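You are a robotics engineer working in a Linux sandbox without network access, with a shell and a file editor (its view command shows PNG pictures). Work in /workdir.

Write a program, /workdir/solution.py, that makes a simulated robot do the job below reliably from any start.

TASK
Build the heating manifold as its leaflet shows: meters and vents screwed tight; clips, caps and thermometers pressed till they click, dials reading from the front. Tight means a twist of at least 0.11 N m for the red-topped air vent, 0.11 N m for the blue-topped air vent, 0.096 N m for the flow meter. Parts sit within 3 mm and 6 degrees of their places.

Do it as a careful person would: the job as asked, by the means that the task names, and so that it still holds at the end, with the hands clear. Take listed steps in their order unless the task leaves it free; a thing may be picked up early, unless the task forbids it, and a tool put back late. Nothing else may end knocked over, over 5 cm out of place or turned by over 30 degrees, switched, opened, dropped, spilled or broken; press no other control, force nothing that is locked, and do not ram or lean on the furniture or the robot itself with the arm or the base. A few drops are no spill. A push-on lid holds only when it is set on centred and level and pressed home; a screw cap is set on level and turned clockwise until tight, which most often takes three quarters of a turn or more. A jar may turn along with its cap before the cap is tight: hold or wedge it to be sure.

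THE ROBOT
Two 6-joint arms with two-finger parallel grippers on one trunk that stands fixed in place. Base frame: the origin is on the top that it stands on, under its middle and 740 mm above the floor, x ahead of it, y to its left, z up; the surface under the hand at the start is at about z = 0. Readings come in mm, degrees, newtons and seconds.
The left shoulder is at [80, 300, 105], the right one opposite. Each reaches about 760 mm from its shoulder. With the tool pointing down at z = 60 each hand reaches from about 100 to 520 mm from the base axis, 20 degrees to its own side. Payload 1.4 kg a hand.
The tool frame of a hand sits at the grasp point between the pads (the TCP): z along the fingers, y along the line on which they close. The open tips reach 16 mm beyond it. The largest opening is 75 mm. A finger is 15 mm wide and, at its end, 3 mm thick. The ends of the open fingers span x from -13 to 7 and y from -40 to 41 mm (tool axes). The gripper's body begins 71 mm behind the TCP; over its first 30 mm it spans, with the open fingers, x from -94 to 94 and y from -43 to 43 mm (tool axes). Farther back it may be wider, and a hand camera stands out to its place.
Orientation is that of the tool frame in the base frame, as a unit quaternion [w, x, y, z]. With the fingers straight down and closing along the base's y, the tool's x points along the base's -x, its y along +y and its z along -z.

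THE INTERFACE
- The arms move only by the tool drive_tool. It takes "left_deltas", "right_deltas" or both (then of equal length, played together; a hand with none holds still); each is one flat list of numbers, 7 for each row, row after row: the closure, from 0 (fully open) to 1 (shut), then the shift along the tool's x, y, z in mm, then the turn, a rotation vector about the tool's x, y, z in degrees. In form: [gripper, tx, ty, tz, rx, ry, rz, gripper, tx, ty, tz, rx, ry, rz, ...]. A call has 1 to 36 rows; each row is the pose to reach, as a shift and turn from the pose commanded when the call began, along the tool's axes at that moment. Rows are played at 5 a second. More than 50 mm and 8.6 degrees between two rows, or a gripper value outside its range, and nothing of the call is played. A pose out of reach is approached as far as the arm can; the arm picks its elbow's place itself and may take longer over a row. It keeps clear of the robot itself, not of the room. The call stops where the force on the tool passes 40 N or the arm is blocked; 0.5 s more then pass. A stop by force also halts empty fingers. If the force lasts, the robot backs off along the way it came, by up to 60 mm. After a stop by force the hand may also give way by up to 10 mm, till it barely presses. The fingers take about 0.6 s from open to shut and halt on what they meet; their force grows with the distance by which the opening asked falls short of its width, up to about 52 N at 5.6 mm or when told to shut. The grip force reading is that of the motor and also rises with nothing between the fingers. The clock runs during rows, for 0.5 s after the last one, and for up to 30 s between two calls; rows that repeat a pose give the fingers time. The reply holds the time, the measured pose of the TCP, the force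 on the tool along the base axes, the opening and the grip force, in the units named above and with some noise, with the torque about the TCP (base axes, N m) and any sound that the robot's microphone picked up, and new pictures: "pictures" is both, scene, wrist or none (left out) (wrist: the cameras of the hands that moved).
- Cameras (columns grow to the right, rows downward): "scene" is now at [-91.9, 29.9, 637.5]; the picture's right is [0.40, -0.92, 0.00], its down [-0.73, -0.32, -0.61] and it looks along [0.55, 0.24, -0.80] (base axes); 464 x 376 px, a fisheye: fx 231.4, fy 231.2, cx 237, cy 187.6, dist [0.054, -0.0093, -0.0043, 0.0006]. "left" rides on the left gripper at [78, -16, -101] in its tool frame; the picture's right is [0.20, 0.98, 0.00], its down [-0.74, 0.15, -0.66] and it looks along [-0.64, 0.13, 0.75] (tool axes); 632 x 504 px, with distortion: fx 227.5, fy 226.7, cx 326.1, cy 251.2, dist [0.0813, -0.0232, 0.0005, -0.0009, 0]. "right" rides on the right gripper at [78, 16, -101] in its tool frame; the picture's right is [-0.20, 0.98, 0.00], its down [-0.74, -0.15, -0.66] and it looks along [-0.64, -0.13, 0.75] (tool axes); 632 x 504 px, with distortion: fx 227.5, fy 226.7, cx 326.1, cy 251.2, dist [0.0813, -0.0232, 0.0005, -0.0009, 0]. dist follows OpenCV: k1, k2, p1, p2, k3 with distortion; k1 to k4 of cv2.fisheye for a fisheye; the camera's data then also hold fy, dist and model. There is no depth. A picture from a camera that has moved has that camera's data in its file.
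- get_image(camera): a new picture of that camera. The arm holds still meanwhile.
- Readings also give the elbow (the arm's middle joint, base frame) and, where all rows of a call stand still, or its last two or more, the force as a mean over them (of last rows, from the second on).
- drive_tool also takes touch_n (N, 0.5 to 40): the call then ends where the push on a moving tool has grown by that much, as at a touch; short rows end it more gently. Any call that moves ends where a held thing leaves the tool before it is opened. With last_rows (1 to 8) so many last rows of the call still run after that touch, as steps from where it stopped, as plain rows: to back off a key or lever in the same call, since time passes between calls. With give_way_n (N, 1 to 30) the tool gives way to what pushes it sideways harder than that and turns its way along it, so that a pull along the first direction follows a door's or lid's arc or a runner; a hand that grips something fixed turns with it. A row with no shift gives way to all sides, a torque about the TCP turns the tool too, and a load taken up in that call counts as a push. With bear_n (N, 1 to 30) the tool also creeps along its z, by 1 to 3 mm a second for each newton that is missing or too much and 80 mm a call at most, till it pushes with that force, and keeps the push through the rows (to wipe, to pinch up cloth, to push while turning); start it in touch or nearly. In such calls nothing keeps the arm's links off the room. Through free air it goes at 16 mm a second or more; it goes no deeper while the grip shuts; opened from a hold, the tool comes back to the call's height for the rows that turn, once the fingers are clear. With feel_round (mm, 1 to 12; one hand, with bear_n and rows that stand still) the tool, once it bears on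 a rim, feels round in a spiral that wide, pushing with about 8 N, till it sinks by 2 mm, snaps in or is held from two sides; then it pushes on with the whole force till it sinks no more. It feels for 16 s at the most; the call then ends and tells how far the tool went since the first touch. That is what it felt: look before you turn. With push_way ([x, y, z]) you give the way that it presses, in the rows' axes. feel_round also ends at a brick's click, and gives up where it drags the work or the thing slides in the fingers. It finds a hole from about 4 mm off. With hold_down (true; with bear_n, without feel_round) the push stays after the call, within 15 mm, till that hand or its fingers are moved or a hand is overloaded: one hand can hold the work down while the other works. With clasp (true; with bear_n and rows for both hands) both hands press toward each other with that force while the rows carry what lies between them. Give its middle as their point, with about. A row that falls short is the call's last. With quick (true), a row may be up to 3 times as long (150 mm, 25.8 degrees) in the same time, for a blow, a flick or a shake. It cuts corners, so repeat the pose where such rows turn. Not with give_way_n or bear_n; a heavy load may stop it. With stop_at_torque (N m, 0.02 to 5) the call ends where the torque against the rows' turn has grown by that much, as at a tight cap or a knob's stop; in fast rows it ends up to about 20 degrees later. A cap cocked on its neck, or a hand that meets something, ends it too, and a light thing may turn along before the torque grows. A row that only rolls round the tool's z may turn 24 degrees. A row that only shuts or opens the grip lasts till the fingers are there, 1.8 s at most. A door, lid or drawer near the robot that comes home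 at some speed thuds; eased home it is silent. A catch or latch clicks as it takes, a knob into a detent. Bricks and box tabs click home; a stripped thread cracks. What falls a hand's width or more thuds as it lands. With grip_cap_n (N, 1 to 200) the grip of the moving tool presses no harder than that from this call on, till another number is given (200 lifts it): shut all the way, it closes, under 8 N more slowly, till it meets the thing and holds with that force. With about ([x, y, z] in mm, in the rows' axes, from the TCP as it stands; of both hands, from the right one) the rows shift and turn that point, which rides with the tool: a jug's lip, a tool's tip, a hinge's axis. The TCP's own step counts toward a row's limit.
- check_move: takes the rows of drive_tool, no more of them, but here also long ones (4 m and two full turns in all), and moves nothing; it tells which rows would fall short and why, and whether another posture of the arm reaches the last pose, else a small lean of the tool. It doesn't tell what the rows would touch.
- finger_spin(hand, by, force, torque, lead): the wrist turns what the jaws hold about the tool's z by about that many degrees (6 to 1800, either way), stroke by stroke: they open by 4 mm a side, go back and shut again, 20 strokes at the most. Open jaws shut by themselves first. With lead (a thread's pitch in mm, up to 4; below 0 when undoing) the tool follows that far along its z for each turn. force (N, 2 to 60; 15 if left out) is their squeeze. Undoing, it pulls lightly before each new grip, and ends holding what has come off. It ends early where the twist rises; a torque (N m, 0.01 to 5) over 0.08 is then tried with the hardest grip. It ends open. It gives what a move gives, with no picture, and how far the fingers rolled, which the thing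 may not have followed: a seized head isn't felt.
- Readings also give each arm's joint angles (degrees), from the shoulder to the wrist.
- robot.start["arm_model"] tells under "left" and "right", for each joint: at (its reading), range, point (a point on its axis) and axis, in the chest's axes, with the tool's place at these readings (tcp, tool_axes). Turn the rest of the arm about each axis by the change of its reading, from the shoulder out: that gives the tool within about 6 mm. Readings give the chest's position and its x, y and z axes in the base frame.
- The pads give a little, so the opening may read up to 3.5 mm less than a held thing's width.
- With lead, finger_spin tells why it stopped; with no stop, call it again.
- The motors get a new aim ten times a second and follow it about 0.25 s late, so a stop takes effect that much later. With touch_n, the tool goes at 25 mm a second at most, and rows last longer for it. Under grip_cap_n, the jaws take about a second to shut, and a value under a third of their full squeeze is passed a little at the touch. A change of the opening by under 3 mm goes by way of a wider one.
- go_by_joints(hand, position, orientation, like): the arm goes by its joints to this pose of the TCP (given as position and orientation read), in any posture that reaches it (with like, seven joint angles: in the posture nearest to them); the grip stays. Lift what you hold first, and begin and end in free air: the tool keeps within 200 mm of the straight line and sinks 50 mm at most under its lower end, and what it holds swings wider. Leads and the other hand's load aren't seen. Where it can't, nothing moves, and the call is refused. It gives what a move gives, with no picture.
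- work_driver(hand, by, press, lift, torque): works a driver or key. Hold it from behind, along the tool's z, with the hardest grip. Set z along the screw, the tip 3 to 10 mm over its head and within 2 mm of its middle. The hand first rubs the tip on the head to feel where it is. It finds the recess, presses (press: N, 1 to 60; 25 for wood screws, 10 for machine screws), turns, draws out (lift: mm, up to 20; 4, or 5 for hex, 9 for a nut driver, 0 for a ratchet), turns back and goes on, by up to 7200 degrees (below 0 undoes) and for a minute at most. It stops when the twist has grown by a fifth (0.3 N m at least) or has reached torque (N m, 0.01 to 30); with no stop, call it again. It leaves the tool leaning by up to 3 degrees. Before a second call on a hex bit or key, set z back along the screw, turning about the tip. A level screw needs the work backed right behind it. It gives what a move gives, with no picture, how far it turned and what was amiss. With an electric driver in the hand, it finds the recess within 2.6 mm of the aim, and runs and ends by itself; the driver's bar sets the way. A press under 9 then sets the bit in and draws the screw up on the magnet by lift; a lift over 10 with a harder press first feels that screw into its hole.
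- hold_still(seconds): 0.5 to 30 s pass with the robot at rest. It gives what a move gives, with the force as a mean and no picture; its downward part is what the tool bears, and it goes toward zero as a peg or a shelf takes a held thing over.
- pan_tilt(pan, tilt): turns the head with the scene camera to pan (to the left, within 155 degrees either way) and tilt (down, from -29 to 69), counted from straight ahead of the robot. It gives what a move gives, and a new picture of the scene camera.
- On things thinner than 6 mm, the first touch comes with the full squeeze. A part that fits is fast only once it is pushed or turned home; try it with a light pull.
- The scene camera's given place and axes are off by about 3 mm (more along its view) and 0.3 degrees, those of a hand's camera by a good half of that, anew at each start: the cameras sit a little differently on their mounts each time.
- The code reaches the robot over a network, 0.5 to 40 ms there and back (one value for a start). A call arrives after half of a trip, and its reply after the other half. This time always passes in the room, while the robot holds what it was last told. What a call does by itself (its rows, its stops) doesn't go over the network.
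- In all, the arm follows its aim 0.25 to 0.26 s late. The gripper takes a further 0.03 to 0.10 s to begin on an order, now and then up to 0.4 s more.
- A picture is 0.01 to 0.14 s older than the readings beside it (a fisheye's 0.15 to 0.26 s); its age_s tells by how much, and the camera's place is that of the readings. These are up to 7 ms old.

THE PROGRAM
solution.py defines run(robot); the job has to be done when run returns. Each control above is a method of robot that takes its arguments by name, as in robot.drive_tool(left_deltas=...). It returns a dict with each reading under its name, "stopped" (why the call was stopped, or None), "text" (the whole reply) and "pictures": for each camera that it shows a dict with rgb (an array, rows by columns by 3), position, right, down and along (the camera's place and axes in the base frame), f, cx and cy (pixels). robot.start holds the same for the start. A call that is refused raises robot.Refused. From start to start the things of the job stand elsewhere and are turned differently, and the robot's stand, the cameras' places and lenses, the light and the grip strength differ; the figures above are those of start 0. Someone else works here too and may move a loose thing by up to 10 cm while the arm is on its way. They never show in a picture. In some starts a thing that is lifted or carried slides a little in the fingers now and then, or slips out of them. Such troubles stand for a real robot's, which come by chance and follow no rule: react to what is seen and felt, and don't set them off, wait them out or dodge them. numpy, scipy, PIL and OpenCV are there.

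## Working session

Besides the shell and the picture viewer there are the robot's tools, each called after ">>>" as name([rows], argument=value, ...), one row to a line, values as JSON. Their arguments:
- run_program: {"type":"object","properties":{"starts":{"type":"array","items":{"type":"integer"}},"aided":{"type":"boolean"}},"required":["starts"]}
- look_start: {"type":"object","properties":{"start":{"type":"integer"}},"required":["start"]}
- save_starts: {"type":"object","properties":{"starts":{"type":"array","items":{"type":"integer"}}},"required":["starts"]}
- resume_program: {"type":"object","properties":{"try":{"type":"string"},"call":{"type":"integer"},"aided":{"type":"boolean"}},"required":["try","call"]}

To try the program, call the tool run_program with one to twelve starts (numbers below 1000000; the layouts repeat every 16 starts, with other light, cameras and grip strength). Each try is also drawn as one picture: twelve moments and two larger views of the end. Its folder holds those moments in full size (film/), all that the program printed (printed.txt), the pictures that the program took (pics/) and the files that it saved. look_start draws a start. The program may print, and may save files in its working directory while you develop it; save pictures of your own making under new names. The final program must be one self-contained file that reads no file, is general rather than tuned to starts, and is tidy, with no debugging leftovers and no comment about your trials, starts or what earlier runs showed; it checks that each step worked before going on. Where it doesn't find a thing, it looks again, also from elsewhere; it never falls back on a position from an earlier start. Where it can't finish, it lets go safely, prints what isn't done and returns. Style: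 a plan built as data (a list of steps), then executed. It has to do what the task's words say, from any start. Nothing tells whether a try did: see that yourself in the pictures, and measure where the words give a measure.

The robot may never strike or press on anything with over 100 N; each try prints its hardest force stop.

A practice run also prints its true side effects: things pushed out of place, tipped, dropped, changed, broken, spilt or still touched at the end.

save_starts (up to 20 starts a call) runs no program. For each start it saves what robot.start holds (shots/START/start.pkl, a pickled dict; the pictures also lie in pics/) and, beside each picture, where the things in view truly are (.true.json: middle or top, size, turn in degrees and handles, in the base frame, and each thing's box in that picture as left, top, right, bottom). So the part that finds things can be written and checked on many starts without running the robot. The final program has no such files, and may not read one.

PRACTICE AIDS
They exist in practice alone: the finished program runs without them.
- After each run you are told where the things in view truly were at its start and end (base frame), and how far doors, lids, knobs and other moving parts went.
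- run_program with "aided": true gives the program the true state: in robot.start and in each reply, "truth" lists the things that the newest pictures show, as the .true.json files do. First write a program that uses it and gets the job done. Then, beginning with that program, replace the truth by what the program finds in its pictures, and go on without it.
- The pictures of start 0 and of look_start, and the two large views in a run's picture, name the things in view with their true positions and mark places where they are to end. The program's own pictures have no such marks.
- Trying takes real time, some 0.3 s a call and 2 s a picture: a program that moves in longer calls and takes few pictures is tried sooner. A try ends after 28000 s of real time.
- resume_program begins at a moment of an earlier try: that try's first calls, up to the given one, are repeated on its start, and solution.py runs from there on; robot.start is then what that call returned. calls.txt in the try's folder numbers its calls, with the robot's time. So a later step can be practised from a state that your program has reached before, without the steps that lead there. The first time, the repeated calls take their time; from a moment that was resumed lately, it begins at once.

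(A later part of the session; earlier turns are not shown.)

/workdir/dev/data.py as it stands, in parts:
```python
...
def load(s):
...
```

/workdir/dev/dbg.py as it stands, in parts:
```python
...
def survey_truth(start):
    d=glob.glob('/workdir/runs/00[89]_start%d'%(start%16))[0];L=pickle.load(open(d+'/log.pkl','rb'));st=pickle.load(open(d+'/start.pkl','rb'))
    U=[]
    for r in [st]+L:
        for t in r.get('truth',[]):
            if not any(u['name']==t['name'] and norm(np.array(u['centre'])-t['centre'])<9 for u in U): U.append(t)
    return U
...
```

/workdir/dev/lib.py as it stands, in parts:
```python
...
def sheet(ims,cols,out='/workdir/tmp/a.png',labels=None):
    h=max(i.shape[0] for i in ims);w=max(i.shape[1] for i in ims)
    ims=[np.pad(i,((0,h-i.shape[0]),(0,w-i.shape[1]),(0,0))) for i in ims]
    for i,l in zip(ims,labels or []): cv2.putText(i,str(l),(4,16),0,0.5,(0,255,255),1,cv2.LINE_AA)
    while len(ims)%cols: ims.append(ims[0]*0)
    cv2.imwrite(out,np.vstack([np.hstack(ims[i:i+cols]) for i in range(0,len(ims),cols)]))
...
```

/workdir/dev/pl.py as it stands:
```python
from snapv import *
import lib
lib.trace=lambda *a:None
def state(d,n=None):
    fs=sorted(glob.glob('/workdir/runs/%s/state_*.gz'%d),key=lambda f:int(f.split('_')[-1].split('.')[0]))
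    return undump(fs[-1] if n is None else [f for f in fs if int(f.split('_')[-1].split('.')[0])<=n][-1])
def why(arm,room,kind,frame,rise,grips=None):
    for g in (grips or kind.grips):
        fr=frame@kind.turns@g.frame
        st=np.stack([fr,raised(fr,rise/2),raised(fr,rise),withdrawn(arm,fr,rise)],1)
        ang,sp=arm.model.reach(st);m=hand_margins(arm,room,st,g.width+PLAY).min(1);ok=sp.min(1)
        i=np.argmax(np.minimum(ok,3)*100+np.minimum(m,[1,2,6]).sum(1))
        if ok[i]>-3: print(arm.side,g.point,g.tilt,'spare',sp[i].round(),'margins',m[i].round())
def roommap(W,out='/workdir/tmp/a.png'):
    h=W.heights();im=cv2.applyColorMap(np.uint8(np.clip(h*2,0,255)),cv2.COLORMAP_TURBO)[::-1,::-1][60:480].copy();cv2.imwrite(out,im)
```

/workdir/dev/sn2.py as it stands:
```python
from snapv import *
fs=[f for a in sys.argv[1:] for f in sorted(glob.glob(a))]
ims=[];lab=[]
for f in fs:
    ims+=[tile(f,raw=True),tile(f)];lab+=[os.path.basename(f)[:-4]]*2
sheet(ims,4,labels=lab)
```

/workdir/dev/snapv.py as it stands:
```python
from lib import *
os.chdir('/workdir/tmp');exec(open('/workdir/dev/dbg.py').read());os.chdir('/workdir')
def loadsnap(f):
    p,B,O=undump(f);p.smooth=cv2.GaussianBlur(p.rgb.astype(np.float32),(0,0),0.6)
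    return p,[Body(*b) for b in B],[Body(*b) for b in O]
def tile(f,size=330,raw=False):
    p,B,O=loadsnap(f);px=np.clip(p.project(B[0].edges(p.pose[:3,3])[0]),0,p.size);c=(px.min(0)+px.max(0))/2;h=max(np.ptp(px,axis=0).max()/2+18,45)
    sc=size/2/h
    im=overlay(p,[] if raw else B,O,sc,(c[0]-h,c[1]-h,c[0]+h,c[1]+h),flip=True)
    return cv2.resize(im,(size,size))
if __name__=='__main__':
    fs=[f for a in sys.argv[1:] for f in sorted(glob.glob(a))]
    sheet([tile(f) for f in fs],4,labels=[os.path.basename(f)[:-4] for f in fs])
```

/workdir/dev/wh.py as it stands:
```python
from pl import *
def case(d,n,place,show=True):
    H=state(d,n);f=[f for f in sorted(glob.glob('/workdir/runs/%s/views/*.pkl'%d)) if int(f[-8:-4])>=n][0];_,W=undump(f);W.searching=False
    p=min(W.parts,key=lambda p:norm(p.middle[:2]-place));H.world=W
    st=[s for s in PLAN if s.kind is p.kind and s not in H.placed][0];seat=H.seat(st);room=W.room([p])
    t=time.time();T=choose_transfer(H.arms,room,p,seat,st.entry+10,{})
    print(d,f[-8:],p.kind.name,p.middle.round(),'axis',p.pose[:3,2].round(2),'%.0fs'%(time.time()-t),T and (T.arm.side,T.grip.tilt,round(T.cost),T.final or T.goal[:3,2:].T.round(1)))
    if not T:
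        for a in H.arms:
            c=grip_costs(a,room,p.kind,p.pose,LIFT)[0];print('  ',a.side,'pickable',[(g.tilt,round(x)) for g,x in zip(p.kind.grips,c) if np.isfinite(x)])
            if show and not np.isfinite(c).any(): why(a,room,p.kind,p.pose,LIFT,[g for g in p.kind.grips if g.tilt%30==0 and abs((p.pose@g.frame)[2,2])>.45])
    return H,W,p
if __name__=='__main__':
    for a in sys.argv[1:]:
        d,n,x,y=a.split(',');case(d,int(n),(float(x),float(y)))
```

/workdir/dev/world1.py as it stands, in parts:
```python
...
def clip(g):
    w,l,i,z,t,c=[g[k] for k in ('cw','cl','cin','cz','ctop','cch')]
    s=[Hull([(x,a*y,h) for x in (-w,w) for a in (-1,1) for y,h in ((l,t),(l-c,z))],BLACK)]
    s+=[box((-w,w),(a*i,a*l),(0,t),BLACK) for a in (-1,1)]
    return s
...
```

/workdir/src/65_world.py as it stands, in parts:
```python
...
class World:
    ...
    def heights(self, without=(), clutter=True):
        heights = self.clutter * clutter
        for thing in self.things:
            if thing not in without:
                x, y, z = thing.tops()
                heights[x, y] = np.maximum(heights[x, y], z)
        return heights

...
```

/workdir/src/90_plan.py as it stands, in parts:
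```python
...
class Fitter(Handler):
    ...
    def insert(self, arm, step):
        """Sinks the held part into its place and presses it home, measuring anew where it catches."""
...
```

```bash
cd /workdir; export OMP_NUM_THREADS=1 OPENBLAS_NUM_THREADS=1; python dev/wh.py 028_start203,97,215,60 028_start203,366,445,173 028_start203,538,277,-10 028_start206,152,292,-99 028_start206,579,430,-35 2>&1 | cut -c1-200
```

```text
028_start203 0097.pkl clip [216.  56.   9.] axis [0.08 1.   0.  ] 3s None
   left pickable []
left [ 0.  0. 33.] -90.0 spare [34. 32. 30. 19.] margins [ 0.  0. 13.]
left [ 0.  0. 33.] -60.0 spare [40. 41. 43. 42.] margins [0. 0. 0.]
left [ 0.  0. 33.] -30.0 spare [19. 20. 21. 28.] margins [0. 0. 0.]
left [ 0.  0. 33.] 30.0 spare [ 1.  1.  1. 14.] margins [0. 0. 0.]
left [ 0.  0. 33.] 60.0 spare [-0. -0. -0.  3.] margins [0. 0. 0.]
left [ 0.  0. 42.] -90.0 spare [33. 31. 29. 18.] margins [ 0.  4. 18.]
left [ 0.  0. 42.] -60.0 spare [39. 41. 42. 40.] margins [0. 0. 0.]
left [ 0.  0. 42.] -30.0 spare [19. 20. 22. 29.] margins [0. 0. 0.]
left [ 0.  0. 42.] 30.0 spare [ 8.  8.  8. 21.] margins [0. 0. 0.]
left [ 0.  0. 42.] 60.0 spare [3. 3. 3. 6.] margins [0. 0. 0.]
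left [ 0.  0. 36.] -120 spare [ 5.  4.  2. 15.] margins [0. 0. 0.]
   right pickable []
right [ 0.  0. 33.] 90.0 spare [25. 24. 22. 11.] margins [0. 0. 6.]
right [ 0.  0. 42.] 90.0 spare [23. 21. 19.  8.] margins [0. 0. 6.]
right [ 0.  0. 36.] 120 spare [60. 61. 62. 53.] margins [0. 4. 0.]
right [ 0.  0. 36.] 150 spare [28. 29. 30. 31.] margins [0. 0. 0.]
028_start203 0366.pkl flow meter [444. 175.  11.] axis [ 0.93 -0.36 -0.09] 5s None
   left pickable []
left [ 0.  0. 21.] 90.0 spare [ 8.  7.  5. 30.] margins [2. 0. 0.]
left [ 0.  0. 42.] 90.0 spare [ 3.  2. -0. 28.] margins [0. 0. 0.]
left [ 0.  0. 21.] 90 spare [ 8.  6.  4. 30.] margins [6. 0. 0.]
   right pickable []
right [ 0.  0. 21.] -90.0 spare [17. 17. 17. 17.] margins [0. 0. 0.]
right [ 0.  0. 21.] -60.0 spare [12. 12. 12.  8.] margins [0. 0. 0.]
right [ 0.  0. 21.] 60.0 spare [26. 26. 26. 24.] margins [0. 0. 0.]
right [ 0.  0. 21.] 90.0 spare [43. 43. 43. 44.] margins [0. 0. 0.]
right [ 0.  0. 42.] -90.0 spare [15. 15. 15. 15.] margins [0. 0. 0.]
right [ 0.  0. 42.] -60.0 spare [9. 9. 9. 5.] margins [0. 0. 0.]
right [ 0.  0. 42.] 60.0 spare [17. 16. 16. 15.] margins [0. 0. 0.]
right [ 0.  0. 42.] 90.0 spare [45. 45. 45. 46.] margins [0. 0. 0.]
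right [ 0.  0. 21.] -90 spare [17. 17. 17. 16.] margins [0. 0. 0.]
right [ 0.  0. 21.] 60 spare [26. 26. 26. 24.] margins [0. 0. 0.]
right [ 0.  0. 21.] 90 spare [43. 43. 43. 44.] margins [0. 0. 0.]
028_start203 0538.pkl valve cap [417.  13.  32.] axis [0. 0. 1.] 0s ('left', np.float64(30.0), 6, np.True_)
028_start206 0152.pkl clip [289. -90.  26.] axis [-0.18  0.98  0.  ] 2s None
   left pickable []
left [ 0.  0. 33.] -90.0 spare [ 9.  7.  4. 35.] margins [ 0. 13. 24.]
left [ 0.  0. 33.] -60.0 spare [59. 57. 56. 46.] margins [0. 9. 1.]
left [ 0.  0. 33.] -30.0 spare [43. 43. 44. 44.] margins [0. 4. 0.]
left [ 0.  0. 42.] -90.0 spare [10.  8.  6. 35.] margins [ 0. 18. 24.]
left [ 0.  0. 42.] -60.0 spare [59. 57. 55. 46.] margins [ 0. 13.  2.]
left [ 0.  0. 42.] -30.0 spare [40. 41. 42. 42.] margins [0. 4. 0.]
   right pickable []
right [ 0.  0. 33.] -90.0 spare [5. 5. 5. 5.] margins [ 0. 13. 24.]
right [ 0.  0. 33.] 60.0 spare [11.  9.  8. 12.] margins [0. 0. 0.]
right [ 0.  0. 33.] 90.0 spare [34. 32. 30. 19.] margins [ 0. 13. 24.]
right [ 0.  0. 42.] -90.0 spare [3. 3. 3. 3.] margins [ 0. 18. 24.]
right [ 0.  0. 42.] 60.0 spare [ 8.  7.  5. 14.] margins [0. 0. 0.]
right [ 0.  0. 42.] 90.0 spare [32. 30. 29. 18.] margins [ 0.  9. 24.]
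right [ 0.  0. 36.] -150 spare [29. 29. 29. 30.] margins [0. 0. 0.]
right [ 0.  0. 36.] -120 spare [18. 18. 18. 22.] margins [ 0.  6. 18.]
right [ 0.  0. 36.] 120 spare [51. 49. 47. 35.] margins [ 0. 13. 18.]
right [ 0.  0. 36.] 150 spare [32. 32. 32. 31.] margins [0. 6. 0.]
028_start206 0579.pkl valve cap [466. -86.  32.] axis [0. 0. 1.] 0s ('right', np.float64(22.5), 5, np.True_)
```

```bash
cd /workdir; export OMP_NUM_THREADS=1 OPENBLAS_NUM_THREADS=1; f() { awk -v a=$2 -v b=$3 '$1>=a && $1<=b' runs/028_start$1/trace.txt | grep -v "sink 0\|press\|checkpoint\|came" | cut -c1-130 | uniq; }; f 203 524 562 | head -50; cat > tmp/q.py <<'E'
import sys;sys.path.insert(0,'/workdir/dev')
from wh import *
ims=[]
for a in (('028_start203',366,(445,173)),('028_start203',562,(277,-10))):
    H,W,p=case(*a,show=a[1]>400)
    h=W.heights();im=cv2.applyColorMap(np.uint8(np.clip(h*2,0,255)),cv2.COLORMAP_TURBO);im[W.bare]=(im[W.bare]*.7).astype(np.uint8)
    ims.append(cv2.resize(im[170:440,350:670][::-1,::-1],None,fx=2,fy=2))
sheet(ims,2)
E
python tmp/q.py | cut -c1-150
```

```text
524 confirm 0.65 [0.3 -0.4 0.9 -0.0 0.0 0.0] T[1 -0 0 yaw 73 tilt 0]
524 #### 10 valve insert on the blue bar, set in t=1411
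524 == valve insert [196.5 -258.6 14.2] left 30.00 7.22 True
526 spot 0.64 [-0.6 -1.5 0.0 0.0 0.0 0.0]
528 spot 0.49 [0.1 -0.4 0.0 0.0 0.0 0.0]
529 shut 18.80 [-0.1 -0.0 -2.0 0.4 0.1 -0.1]
532   #  heard: thud
533 TROUBLE dropped
534    offer valve insert [437.0 183.0 10.0] lying 0.61 0.34 
534    offer valve insert [433.0 182.0 10.0] lying 0.62 0.31 
536    offer valve insert [437.0 182.0 10.0] lying 0.59 0.34 
536 hunt ['valve insert'] left [326.1 101.3 179.5] 20
538    offer valve insert [434.0 181.0 10.0] lying 0.59 0.37 ACC
539 DROPPED valve insert [304.0 62.0 201.0] [(array([277., -10.,  27.]), 79), (array([237., 229.,  80.]), 0)]
539 == valve insert [49.9 -163.0 14.2] left 37.50 9.07 True
541 spot 0.51 [-0.1 -1.0 0.0 0.0 0.0 0.0]
543 spot 0.43 [-0.3 0.1 0.0 0.0 0.0 0.0]
544 shut 18.90 [-1.2 0.4 -3.5 0.3 -0.0 0.0]
548 gauge [5.5] [0.5 0.1 -1.7 0.0 0.2 -0.1]
558 confirm 0.64 [-0.4 -0.0 1.2 0.0 -0.1 -0.0] T[-0 1 0 yaw -137 tilt 0]
558 #### 11 valve insert on the blue bar, set in t=1483
558 TROUBLE no valve insert is within reach
560    offer valve insert [475.0 127.0 10.0] lying 0.83 0.36 ACC
560    offer valve insert [475.0 127.0 10.0] lying 0.81 0.36 ACC
562    offer valve insert [476.0 125.0 10.0] lying 0.80 0.37 ACC
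562 TROUBLE no valve insert is within reach
028_start203 0366.pkl flow meter [444. 175.  11.] axis [ 0.93 -0.36 -0.09] 5s None
   left pickable []
   right pickable []
028_start203 0562.pkl valve cap [417.  13.  32.] axis [0. 0. 1.] 0s ('left', np.float64(30.0), 6, np.True_)
```

View /workdir/tmp/a.png

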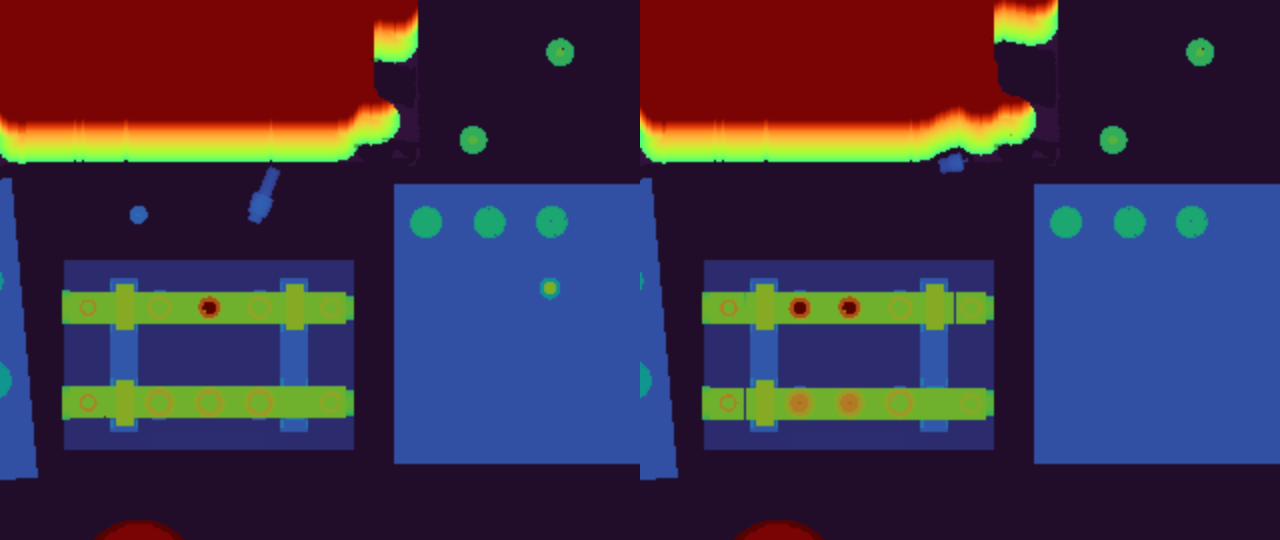

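```bash
cd /workdir; f() { awk -v a=$2 -v b=$3 '$1>=a && $1<=b' runs/028_start$1/trace.txt | grep -v "checkpoint\|came\|offer\|hunt" | cut -c1-230 | uniq; }; f 209 201 330; echo; f 203 670 930 | grep -v "sink\|gauge" | head -60
```

```text
201 confirm 0.68 [0.8 1.1 -0.8 0.2 0.1 -0.0] T[1 -0 0 yaw 60 tilt 0]
201 #### 8 flow meter on the red bar, screwed tight t=382
201 == flow meter [401.7 -312.8 27.6] right 60.00 13.75 True
203 spot 0.54 [0.3 -0.6 0.0 0.0 -0.0 -0.3]
206 spot 0.50 [0.1 0.1 0.0 0.0 0.0 0.7]
207 shut 20.00 [1.3 -1.7 0.5 -0.2 0.1 0.4]
211 TROUBLE dropped
214 DROPPED flow meter [401.0 -254.0 104.0] [(array([ 449., -223.,   28.]), 90), (array([383.,  34.,  98.]), 0)]
214 == flow meter [449.5 -224.4 45.5] right 30.00 7.30 True
216 spot 0.12 [-1.0 -0.4 0.0 0.0 0.0 0.0]
216 recognise 0 [0.0 0.0 0.0 0.0 0.0 0.0] [0.0]
216 TROUBLE the flow meter is not where it was seen
222 == valve cap [469.1 -244.9 31.9] right 22.50 4.92 [180.0 20.0 0.0]
224 spot 0.88 [-0.4 -1.2 0.0 0.0 0.0 0.0]
226 spot 0.79 [0.3 0.9 0.0 0.0 0.0 0.0]
227 shut 31.50 [-0.6 0.3 -0.7 0.2 -0.0 -0.1]
230 gauge [6.5] [-1.2 0.0 0.7 0.1 -1.3 -0.1]
232 down 0.27
235 == flow meter [448.0 -224.1 27.6] right 105 46.62 [239.3 -460.7 13.1]
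237 spot 0.45 [-1.0 0.6 0.0 -0.0 -0.0 -1.1]
237 recognise 0 [0.0 0.0 0.0 0.0 0.0 0.0] [0.0]
237 TROUBLE the flow meter is not where it was seen
254 == flow meter [447.8 -224.0 27.6] right 105.00 48.07 [239.3 -460.7 13.1]
257 spot 0.44 [-0.6 -0.5 0.0 -0.0 0.0 0.7]
257 recognise 0.44 [0.0 -0.0 0.0 0.0 -0.0 0.1] [7.4 6.9 6.7 0.0]
259 spot 0.52 [1.3 -0.4 0.0 -0.0 -0.0 0.5]
260 shut 20.20 [-0.6 1.2 -1.3 -0.1 0.2 0.5]
263 gauge [4.9 4.7 4.3] [-1.6 0.2 3.3 0.0 -3.7 0.3]
266 gauge [5.3] [-0.4 0.0 0.7 0.0 0.0 0.2]
269 down -1.18
272 == flow meter [219.2 -480.8 10.6] right 67.50 17.16 True
274 spot 0.71 [4.0 -0.7 0.0 -0.0 0.0 -0.2]
276 spot 0.54 [0.3 -0.3 0.0 -0.0 0.0 -0.9]
277 shut 20.20 [0.6 -0.8 -0.1 -0.0 -0.2 -0.8]
281 gauge [5.8] [-3.4 -0.1 4.9 -0.0 -6.4 0.1]
284 gauge [5.8] [-1.0 -0.0 1.4 -0.0 -1.5 0.1]
286 sink 1 [1.9 1.1 7.7 0.6 -0.7 -0.0]
287 sink 2 [1.3 0.5 7.8 0.1 0.0 -0.2]
288 sink 3 [1.8 0.5 8.0 0.1 0.1 -0.4]
291 gauge [5.9] [-0.5 -0.3 0.8 0.1 -0.0 -0.1]
295 sink 1 [2.1 1.5 7.5 0.5 -0.9 0.2]
296 sink 2 [1.7 0.4 8.0 0.3 -0.1 -0.1]
297 sink 3 [0.8 0.3 7.8 0.2 -0.1 -0.4]
300 gauge [5.9] [-0.5 -0.2 0.5 0.1 -0.1 -0.2]
302 sink 0 [2.2 0.8 7.4 0.4 -0.7 -0.1]
303 sink 1 [2.8 0.8 7.1 0.6 -1.1 -0.1]
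304 sink 2 [0.5 0.7 7.4 0.1 0.1 -0.3]
305 sink 3 [1.6 1.1 7.4 0.3 -0.1 -0.4]
308 gauge [6.0] [-0.4 -0.2 0.5 0.1 -0.3 -0.1]
309 TROUBLE the part does not go in
310 lack 23.93 [370.5 -52.3 189.4] [103.0 -39.5 98.2]
311   #  right hand out of reach, approached as far as the arm can: row 18 (row 18: the arm would meet the robot's body; short by 7.0 mm and 3.0 degrees)
311 TROUBLE the arm was stopped on its way
312   #  right hand out of reach, approached as far as the arm can: row 5 (row 5: joint 4 at its end (1 is at the shoulder); short by 5.0 mm and 0.0 degrees)
312 lack 7.00 [119.9 -47.4 132.8] [103.0 -39.5 98.2]
313   #  right hand out of reach, approached as far as the arm can: row 1 (row 1: the arm would meet the robot's body; short by 4.0 mm and 1.0 degrees) / the right forea
313 TROUBLE the arm was stopped on its way
314   #  right hand out of reach, approached as far as the arm can: row 3 (row 3: joint 4 at its end (1 is at the shoulder); short by 7.0 mm and 0.0 degrees) / the right
314 lack 7.00 [118.0 -46.3 132.5] [103.0 -39.5 98.2]
315   #  right hand out of reach, approached as far as the arm can: row 1 (row 1: the arm would meet the robot's body; short by 16.0 mm and 2.0 degrees) / the right fore
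315 TROUBLE the arm was stopped on its way
315 FAILED flow meter on the red bar, screwed tight it did not work in several attempts
316   #  right hand out of reach, approached as far as the arm can: row 2 (row 2: joint 4 at its end (1 is at the shoulder); short by 8.0 mm and 0.0 degrees) / the right
316 lack 7.00 [117.8 -46.3 132.6] [103.0 -39.5 98.2]
317   #  right hand out of reach, approached as far as the arm can: row 1 (row 1: the arm would meet the robot's body; short by 15.0 mm and 2.0 degrees) / the right fore
318   #  right hand out of reach, approached as far as the arm can: row 2 (row 2: joint 4 at its end (1 is at the shoulder); short by 9.0 mm and 0.0 degrees) / the right
318 lack 7.00 [117.7 -46.2 132.6] [103.0 -39.5 98.2]
319   #  right hand out of reach, approached as far as the arm can: row 1 (row 1: the arm would meet the robot's body; short by 16.0 mm and 2.0 degrees) / the right fore
319 END t=638 cpu=145 mem=358

670 confirm 0.88 [0.5 -0.7 0.2 -0.1 -0.2 -0.0] T[0 -0 0 yaw -58 tilt 0]
670 #### 14 valve cap on the blue bar, pressed till it clicks t=1787
670 == valve cap [434.9 5.5 33.0] right 67.50 16.13 True
674 spot 0.81 [1.9 -1.3 0.0 0.0 0.0 0.7]
676 spot 0.72 [-1.0 1.1 0.0 0.0 -0.0 0.6]
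677 shut 30.90 [-0.5 -0.7 1.2 0.1 -0.3 0.3]
680 TROUBLE the valve cap slipped out of the fingers
683 DROPPED valve cap [420.0 5.0 100.0] [(array([425.,   4.,  33.]), 90), (array([236., 229.,  84.]), 0)]
683 == valve cap [424.3 4.9 31.9] left 22.50 5.66 True
686 spot 0.65 [1.7 -1.5 0.0 0.0 0.0 0.0]
688 spot 0.40 [0.9 0.3 0.0 0.0 0.0 0.0]
689 shut 32.30 [-0.0 1.7 -1.6 0.3 0.2 -0.2]
702 press 10 [-0.8 0.9 3.1 -0.0 -0.2 0.0] 
703 press 15 [-0.3 1.1 2.9 -0.1 -0.4 0.0] 
704 press 20 [-0.3 0.7 1.8 -0.2 -0.3 0.0] 
705 press 26 [-0.9 1.7 -0.8 0.1 0.1 -0.0] 
715 press 10 [0.3 0.8 3.4 -0.0 -0.5 0.0] 
716 press 15 [0.6 1.0 3.2 0.1 -0.5 -0.0] 
717 press 20 [0.6 1.5 2.7 -0.0 -0.6 0.0] 
718 press 26 [-0.7 2.4 -0.6 0.4 -0.0 -0.0] 
727 press 10 [0.3 0.9 3.3 0.1 -0.2 0.0] 
728 press 15 [0.4 1.0 3.1 0.2 -0.3 0.0] 
729 press 20 [0.4 0.9 2.1 0.1 -0.2 0.0] 
730 press 26 [-0.8 1.5 0.0 0.5 0.2 0.0] 
735 TROUBLE the part does not go in
742 == valve cap [141.2 131.7 14.8] right 30.00 6.31 True
745 spot 0.61 [1.2 4.6 0.0 0.0 0.0 0.0]
749 spot 0.34 [0.7 1.5 0.0 0.0 0.0 0.0]
750 shut 31.70 [-0.3 2.2 1.3 0.2 -0.2 0.1]
793 TROUBLE the part does not go in
800 == valve cap [141.0 120.8 14.8] left 7.50 6.41 True
803 spot 0.66 [0.1 -4.0 0.0 0.0 0.0 0.0]
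805 spot 0.60 [0.1 0.8 0.0 0.0 0.0 0.0]
806 shut 32.20 [-0.5 0.4 0.3 -0.1 -0.1 -0.3]
819 press 10 [0.7 -0.9 7.5 -0.3 -0.2 0.0] 
820 press 15 [0.2 -1.0 7.1 -0.7 -0.5 -0.0] 
821 press 20 [0.3 -0.5 4.6 -0.4 -0.1 0.0] 
822 press 26 [-0.7 -0.1 3.3 -0.2 0.1 0.0] 
833 press 10 [0.5 -1.6 7.4 -0.7 -0.3 -0.0] 
834 press 15 [0.6 -1.2 7.0 -0.8 -0.5 0.0] 
835 press 20 [0.3 -1.2 4.9 -0.6 -0.5 -0.0] 
836 press 26 [-0.7 -0.3 3.4 -0.4 -0.3 0.0] 
847 press 10 [0.7 0.2 7.0 -0.3 -0.4 0.0] 
848 press 15 [0.6 0.3 6.5 -0.2 -0.2 0.0] 
849 press 20 [0.1 -0.4 5.0 -0.1 -0.1 0.0] 
850 press 26 [-1.0 1.0 3.2 -0.0 0.1 0.0] 
856 TROUBLE the part does not go in
863 == valve cap [140.2 121.8 14.8] left 15.00 7.62 True
865 spot 0.45 [-0.8 0.7 0.0 0.0 0.0 0.0]
865 recognise 0.81 [5.6 14.5 16.0 80.9 60.9 -80.9] [12.5 12.4 11.6 11.3]
865 TROUBLE the valve cap has shifted
866 == valve cap [140.9 122.7 16.0] left 60.00 21.06 True
868 spot 0.75 [-0.4 -0.1 0.0 0.0 -0.0 1.0]
870 spot 0.80 [0.1 0.7 0.0 -0.0 -0.0 -0.1]
871 shut 31.00 [0.9 0.3 0.2 -0.1 -0.3 0.3]
880   #  left hand out of reach, approached as far as the arm can: row 1 (row 1: the arm would meet the robot's body; short by 5.0 mm and 1.0 degrees)
880 press 10 [-0.2 0.5 0.4 0.5 0.3 -0.0] 
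881   #  left hand out of reach, approached as far as the arm can: row 1 (row 1: the arm would meet the robot's body; short by 32.0 mm and 7.0 degrees)
881 press 15 [0.0 0.8 0.6 0.4 0.1 -0.0] 
882   #  left hand out of reach, approached as far as the arm can: row 1 (row 1: the arm would meet the robot's body; short by 21.0 mm and 5.0 degrees)
```

```bash
cd /workdir; export OMP_NUM_THREADS=1 OPENBLAS_NUM_THREADS=1; cat > tmp/q.py <<'E'
import sys;sys.path.insert(0,'/workdir/dev')
from pl import *
for s in range(16):
    print(s,[(t['name'][:14],t.get('tilt'),[round(c) for c in t['centre']]) for t in survey_truth(s) if (t.get('tilt') or 0)>5 and any(k in t['name'] for k in('valve','clip','meter','vent','bar'))])
for d,ns in (('028_start203',(879,880,881)),('028_start209',(311,312,313))):
  for n,name,k,r in pickle.load(open('/workdir/runs/%s/log.pkl'%d,'rb')):
    if n in ns:
        s='left' if 'left_deltas' in k else 'right'
        print(n,r[s+'_position'],r[s+'_orientation'],r[s+'_joint angles'],[l for l in r['text'].split('\n') if 'reach' in l or 'forearm' in l])
E
python tmp/q.py | cut -c1-520; cat dev/rc1.py
```

```text
0 [('valve insert', 81, [536, -78, 10])]
1 [('red-topped air', 90, [279, -465, 14])]
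2 []
3 []
4 []
5 [('bar clip', 90, [251, -381, 23])]
6 []
7 []
8 []
9 [('blue-topped ai', 90, [565, -263, 14])]
10 []
11 []
12 []
13 []
14 []
15 []
879 [236.3, 185.7, 86.7] [0.487, 0.033, 0.872, 0.034] [64.8, -41.6, 0.0, 152.0, 36.7, 141.5, 44.3] []
880 [235.4, 186.6, 84.8] [0.484, 0.035, 0.874, 0.035] [64.8, -41.6, 0.0, 152.2, 36.8, 141.2, 44.2] ["left hand out of reach, approached as far as the arm can: row 1 (row 1: the arm would meet the robot's body; short by 5.0 mm and 1.0 degrees)"]
881 [235.6, 186.8, 85.0] [0.485, 0.033, 0.873, 0.035] [64.7, -41.7, 0.0, 152.3, 36.8, 141.3, 44.4] ["left hand out of reach, approached as far as the arm can: row 1 (row 1: the arm would meet the robot's body; short by 32.0 mm and 7.0 degrees)"]
311 [129.4, -68.4, 115.0] [0.436, -0.006, 0.897, -0.064] [97.6, 2.5, 0.0, 112.2, 84.4, 139.7, 105.8] ["right hand out of reach, approached as far as the arm can: row 18 (row 18: the arm would meet the robot's body; short by 7.0 mm and 3.0 degrees)"]
312 [127.4, -66.4, 129.2] [0.436, -0.012, 0.898, -0.064] [97.9, 2.4, 0.0, 109.0, 87.7, 139.6, 105.3] ['right hand out of reach, approached as far as the arm can: row 5 (row 5: joint 4 at its end (1 is at the shoulder); short by 5.0 mm and 0.0 degrees)']
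313 [125.4, -64.7, 128.0] [0.438, -0.012, 0.897, -0.058] [98.6, 2.3, 0.0, 109.3, 87.2, 139.8, 105.8] ["right hand out of reach, approached as far as the arm can: row 1 (row 1: the arm would meet the robot's body; short by 4.0 mm and 1.0 degrees)", 'the right forearm leant on something, up to 14 N']
from pl import *
import time
KS={id(k.shape):k for k in KINDS}
def alts(p,B,O):
    k=KS[id(B[0].shape)];part=Thing(k.shape,B[0].pose,k)
    O=[b for b in O if not (b.shape is k.shape and norm(b.pose[:3,3]-part.pose[:3,3])<1)]
    def sight(sp):
        turning = 0 if part.spun else sp*40/k.radius
        return fit(p,[part],O,None,[PLANAR*[sp,sp,turning]])[2][0]
    p0=part.pose;s0=sight(1.5);ground=apply(p0,k.hull)[:,2].min();pix=p.project(part.middle);out=[]
    V=View(p,[b for b in O if b.held]);V.reset([b for b in O if not b.held],np.ones(CELLS,bool))
    def share():
        g=V.gains(part)[:,0];return g[0]/(g[1]+1e-6)
    sh0=share()
    for fr in poses_of(k):
        m=apply(fr,k.middle);part.pose=moved(fr,p.on_level(pix,max(ground,0)+m[2])[0]-m)
        s=sight(3);same=(norm(part.pose[:3,2]-p0[:3,2])<.3 and (k.round or abs(part.pose[:3,0]@p0[:3,0])>.95))
        out.append((s,share(),same,part.upright))
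    return k,p0[2,2]>.95,s0,sh0,out
for d in sys.argv[1:]:
  for f in sorted(glob.glob('/workdir/runs/%s/trace.txt'%d)):
    first=False
    for l in open(f):
        w=l.split()
        if len(w)>1 and w[1]=='==': first='bar' not in l and 'thermo' not in l
        if len(w)>1 and w[1]=='spot' and first:
            first=False
            if float(w[2])>.53: continue
            sf=f[:-9]+'snaps/%04d_spot.pkl'%int(w[0])
            if not os.path.exists(sf): continue
            t=time.time();k,up,s0,sh0,out=alts(*loadsnap(sf))
            o=max([x for x in out if not x[2]],key=lambda x:x[0]);o2=max([x for x in out if not x[2]],key=lambda x:x[0]+x[1]/2)
            print(f.split('/')[-2],w[0],k.name,'up' if up else 'ly','%.2f/%.2f | other %.2f/%.2f %s | %.2f/%.2f %s  %.1fs'%(s0,sh0,o[0],o[1],'up' if o[3] else 'ly',o2[0],o2[1],'up' if o2[3] else 'ly',time.time()-t),flush=True)
```

```bash
cd /workdir; python dev/sn2.py '/workdir/runs/028_start203/snaps/0674_spot.pkl' '/workdir/runs/028_start203/snaps/068[68]_spot.pkl' '/workdir/runs/028_start203/snaps/069*_gauge.pkl' '/workdir/runs/028_start203/snaps/086[58]_spot.pkl' '/workdir/runs/028_start203/snaps/087*.pkl'
```

```text
(no output)
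```

View /workdir/tmp/a.png

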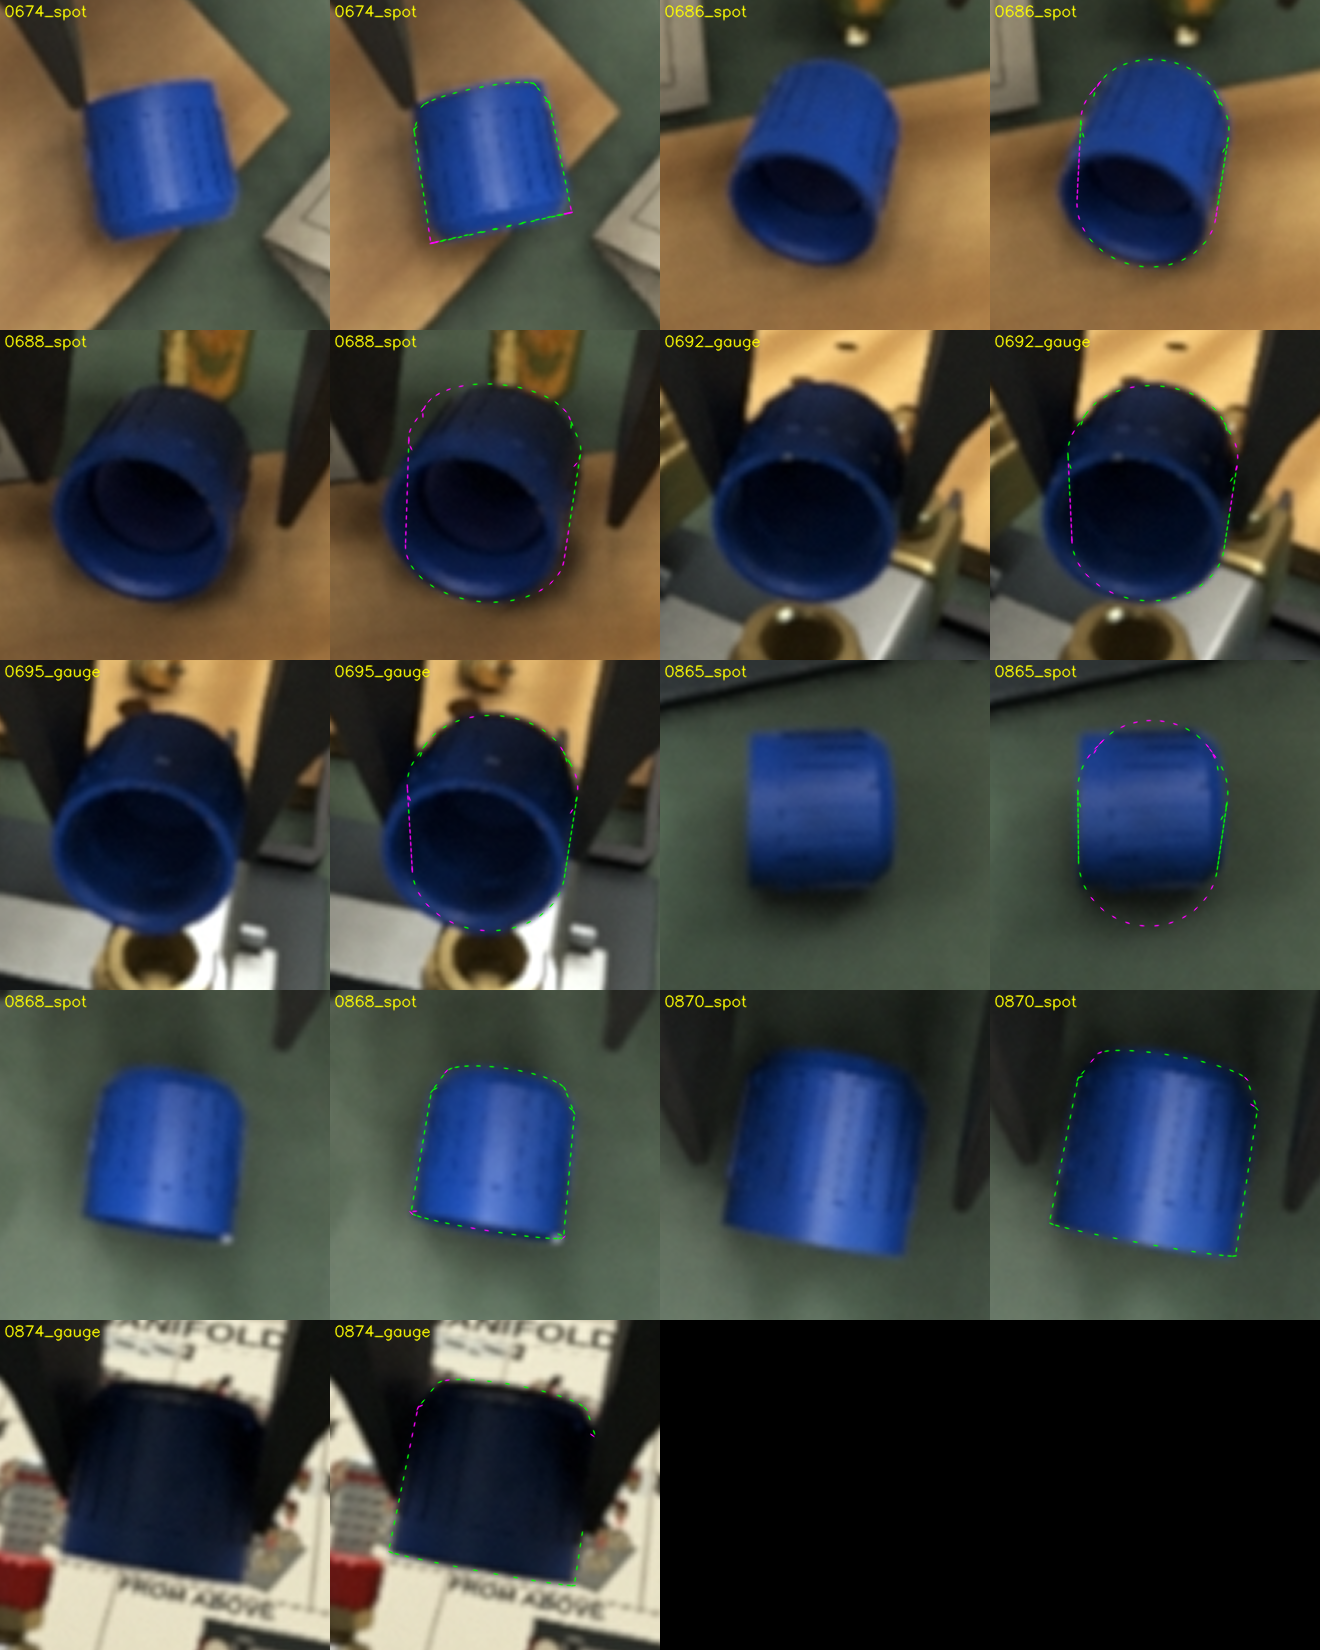

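```bash
cd /workdir; awk '$1>=895' runs/028_start203/trace.txt | grep -v "checkpoint\|came\|offer\|hunt\|press\|sink" | cut -c1-200 | tail -22; sed -n '1,147p' src/20_shapes.py
```

```text
895   #  left hand out of reach, approached as far as the arm can: row 1 (row 1: the arm would meet the robot's body; short by 34.0 mm and 7.0 degrees)
896   #  left hand out of reach, approached as far as the arm can: row 1 (row 1: the arm would meet the robot's body; short by 23.0 mm and 5.0 degrees)
897   #  left hand out of reach, approached as far as the arm can: row 1 (row 1: the arm would meet the robot's body; short by 29.0 mm and 6.0 degrees)
900 gauge [5.9] [-0.1 0.1 0.4 -0.0 0.5 -0.0]
905   #  left hand out of reach, approached as far as the arm can: row 1 (row 1: the arm would meet the robot's body; short by 5.0 mm and 1.0 degrees)
906   #  left hand out of reach, approached as far as the arm can: row 1 (row 1: the arm would meet the robot's body; short by 3.0 mm and 0.0 degrees)
907   #  left hand out of reach, approached as far as the arm can: row 1 (row 1: the arm would meet the robot's body; short by 24.0 mm and 5.0 degrees)
908   #  left hand out of reach, approached as far as the arm can: row 1 (row 1: the arm would meet the robot's body; short by 35.0 mm and 7.0 degrees)
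909   #  left hand out of reach, approached as far as the arm can: row 1 (row 1: the arm would meet the robot's body; short by 23.0 mm and 5.0 degrees)
910   #  left hand out of reach, approached as far as the arm can: row 1 (row 1: the arm would meet the robot's body; short by 29.0 mm and 7.0 degrees)
913 gauge [6.1] [-0.8 0.1 0.7 0.0 -1.0 -0.1]
916 TROUBLE the part does not go in
917 lack 31.49 [199.9 184.9 199.4] [87.2 -111.4 94.7]
918   #  left hand out of reach, approached as far as the arm can: row 7 (row 7: the arm would meet the robot's body; short by 23.0 mm and 1.0 degrees)
918 TROUBLE the arm was stopped on its way
919 lack 15.00 [128.1 -26.7 211.5] [87.2 -111.4 94.7]
920   #  left hand out of reach, approached as far as the arm can: row 1 (row 1: the arm would meet the robot's body; short by 21.0 mm and 1.0 degrees)
921   #  left hand out of reach, approached as far as the arm can: row 7 (row 7: joint 4 at its end (1 is at the shoulder); short by 5.0 mm and 0.0 degrees)
921 lack 17.00 [124.5 -28.1 246.7] [87.2 -111.4 94.7]
926 lack 12.52 [80.8 -110.4 90.7] [130.0 550.0 200.0]
927 END t=2214 cpu=554 mem=429


# ---------------------------------------------------------------------------
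# Shapes: convex solids and solids of revolution, their edges, and ray casting
# ---------------------------------------------------------------------------

TABLE, SLATE, WHITE, RED, BLUE, BLACK, WOOD, BARK, BRASS, STEEL, HAND = range(11)
COLOURS = np.array([[105, 130, 105], [75, 80, 85], [225, 225, 220], [200, 40, 35], [35, 80, 190],
                    [35, 35, 35], [215, 165, 105], [85, 60, 30], [140, 115, 55], [160, 160, 160],
                    [35, 35, 35]], float)


class Hull:
    """A convex solid."""

    def __init__(self, points, material, spacing=2.5):
        points = np.asarray(points, float)
        hull = ConvexHull(points)
        self.planes = hull.equations[np.unique(hull.equations.round(4), axis=0, return_index=True)[1]]
        self.material, self.corners = material, points
        self.centre = (points.min(0) + points.max(0)) / 2
        self.radius = norm(points - self.centre).max()
        edges = {}
        for i, others in enumerate(hull.neighbors):
            for j in others[others > i]:
                if hull.equations[i, :3] @ hull.equations[j, :3] < 0.9995:
                    edges[tuple(np.intersect1d(hull.simplices[i], hull.simplices[j]))] = i, j
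        rows = [np.zeros((0, 12))]
        for (a, b), (i, j) in sorted(edges.items()):
            along = points[b] - points[a]
            count = int(norm(along) / spacing - 0.0137)
            for k in range(count):
                rows.append(np.r_[points[a] + along * (k + 1) / (count + 1), unit(along) * spacing,
                                  hull.equations[i, :3], hull.equations[j, :3]][None])
        self.samples = np.vstack(rows)

    def edges(self, eye):
        """Points and steps along the edges, and which of them may show from the eye."""
        points, steps, first, second = np.split(self.samples, 4, axis=1)
        front = [((eye - points) * normal).sum(1) > 0 for normal in (first, second)]
        sharp = (first * second).sum(1) < 0.6
        return points, steps, (front[0] != front[1]) | (front[0] & sharp)

    def cast(self, eye, rays):
        slope = rays @ self.planes[:, :3].T
        depth = -(self.planes[:, :3] @ eye + self.planes[:, 3]) / np.where(slope == 0, 1e-12, slope)
        enter = np.where(slope < 0, depth, -np.inf).max(1)
        leave = np.where(slope >= 0, depth, np.inf).min(1)
        return np.where((enter < leave) & (enter > 0), enter, np.inf), self.material


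class Lathe:
    """A solid of revolution, from a profile of (radius, height, material of the stretch that follows)."""

    def __init__(self, profile, place=(0, 0, 0), axis=EZ):
        self.r, self.h, material = np.array(profile, float).T
        self.material = material[:-1].astype(int)
        self.frame = pose(place, swing(EZ, np.asarray(axis, float)))
        self.centre = apply(self.frame, EZ * (self.h.min() + self.h.max()) / 2)
        self.radius = np.hypot(self.r.max(), np.ptp(self.h) / 2)
        rims = []
        for r, h in zip(self.r, self.h):
            count = 4 * int(np.sqrt(r) * 2.13)
            for a in np.arange(count) * 2 * np.pi / max(count, 1):
                c, s = r * np.cos(a), r * np.sin(a)
                rims.append([c, s, h, -s * 2 * np.pi / count, c * 2 * np.pi / count, 0])
        self.rims = np.array(rims)
        self.corners = apply(self.frame, self.rims[::3, :3])
        flanks = []
        for i, rise in enumerate(np.diff(self.h)):
            count = int(rise / 1.83)
            for k in range(count):
                t, slope = (k + 0.5) / count, (self.r[i + 1] - self.r[i]) / rise
                flanks += [[self.r[i] + slope * rise * t, self.h[i] + rise * t, slope, rise / count, side]
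                           for side in (-1, 1)]
        self.flanks = np.array(flanks).reshape(-1, 5)

    def edges(self, eye):
        eye = apply(inv(self.frame), eye)
        r, h, slope, step, side = self.flanks.T
        cosine = (r + slope * (eye[2] - h)) / max(norm(eye[:2]), 1e-6)
        a = np.arctan2(eye[1], eye[0]) + side * np.arccos(np.clip(cosine, -1, 1))
        c, s = np.cos(a), np.sin(a)
        points = np.vstack([self.rims[:, :3], np.c_[r * c, r * s, h]])
        steps = np.vstack([self.rims[:, 3:], np.c_[slope * c, slope * s, np.ones(len(r))] * step[:, None]])
        shown = np.r_[np.ones(len(self.rims), bool), abs(cosine) < 1]
        return apply(self.frame, points), steps @ self.frame[:3, :3].T, shown

    def cast(self, eye, rays):
        eye, rays = apply(inv(self.frame), eye), rays @ self.frame[:3, :3]
        rise = np.diff(self.h)
        rise = np.where(abs(rise) < 0.01, 0.01, rise)
        slope = np.diff(self.r) / rise
        r0, dr = self.r[:-1] + slope * (eye[2] - self.h[:-1]), slope * rays[:, 2:]
        a = (rays[:, :2] ** 2).sum(1)[:, None] - dr ** 2
        b = (rays[:, :2] @ eye[:2])[:, None] - r0 * dr
        square = b * b - a * (eye[:2] @ eye[:2] - r0 ** 2)
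        best = np.full(a.shape, np.inf)
        for sign in (-1, 1):
            depth = (sign * np.sqrt(abs(square)) - b) / np.where(a == 0, 1e-12, a)
            t = (eye[2] + depth * rays[:, 2:] - self.h[:-1]) / rise
            best = np.where((square >= 0) & (t >= 0) & (t <= 1) & (depth > 0), np.minimum(best, depth), best)
        return best.min(1), self.material[best.argmin(1)]


def box(xs, ys, zs, material, spacing=2.5):
    return Hull(list(itertools.product(xs, ys, zs)), material, spacing)


def beam(xs, half, z, fillet, material):
    """A square beam along x with rounded long edges."""
    corners = [(a * (half - fillet + fillet * np.cos(t)), z + b * (half - fillet + fillet * np.sin(t)))
               for a in (-1, 1) for b in (-1, 1) for t in np.linspace(0, np.pi / 2, 4)]
    return Hull([(x, *corner) for x in xs for corner in corners], material, 3.5)


class Body:
    """A shape (a list of solids) at a pose."""

    def __init__(self, shape, frame, held=False):
        self.shape, self.pose, self.held = shape, frame, held

    def corners(self):
        return np.vstack([solid.corners for solid in self.shape])

    def edges(self, eye):
        eye = apply(inv(self.pose), eye)
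        points, steps, shown = map(np.concatenate, zip(*[solid.edges(eye) for solid in self.shape]))
        return apply(self.pose, points), steps @ self.pose[:3, :3].T, shown


def cast(bodies, eye, rays):
    """Depth, material and index of the body that each ray meets first; the table is the background."""
    depth = np.full(len(rays), np.inf)
    material, index = np.full(len(rays), TABLE), np.full(len(rays), -1)
    for i, body in enumerate(bodies):
        origin, local = apply(inv(body.pose), eye), rays @ body.pose[:3, :3]
        for solid in body.shape:
            way = solid.centre - origin
            near = np.flatnonzero(way @ way - (local @ way) ** 2 < solid.radius ** 2 + 1)
            if len(near):
                found, stuff = solid.cast(origin, local[near])
                closer = found < depth[near]
                near = near[closer]
                depth[near], index[near] = found[closer], i
                material[near] = np.broadcast_to(stuff, closer.shape)[closer]
    return depth, material, index
```

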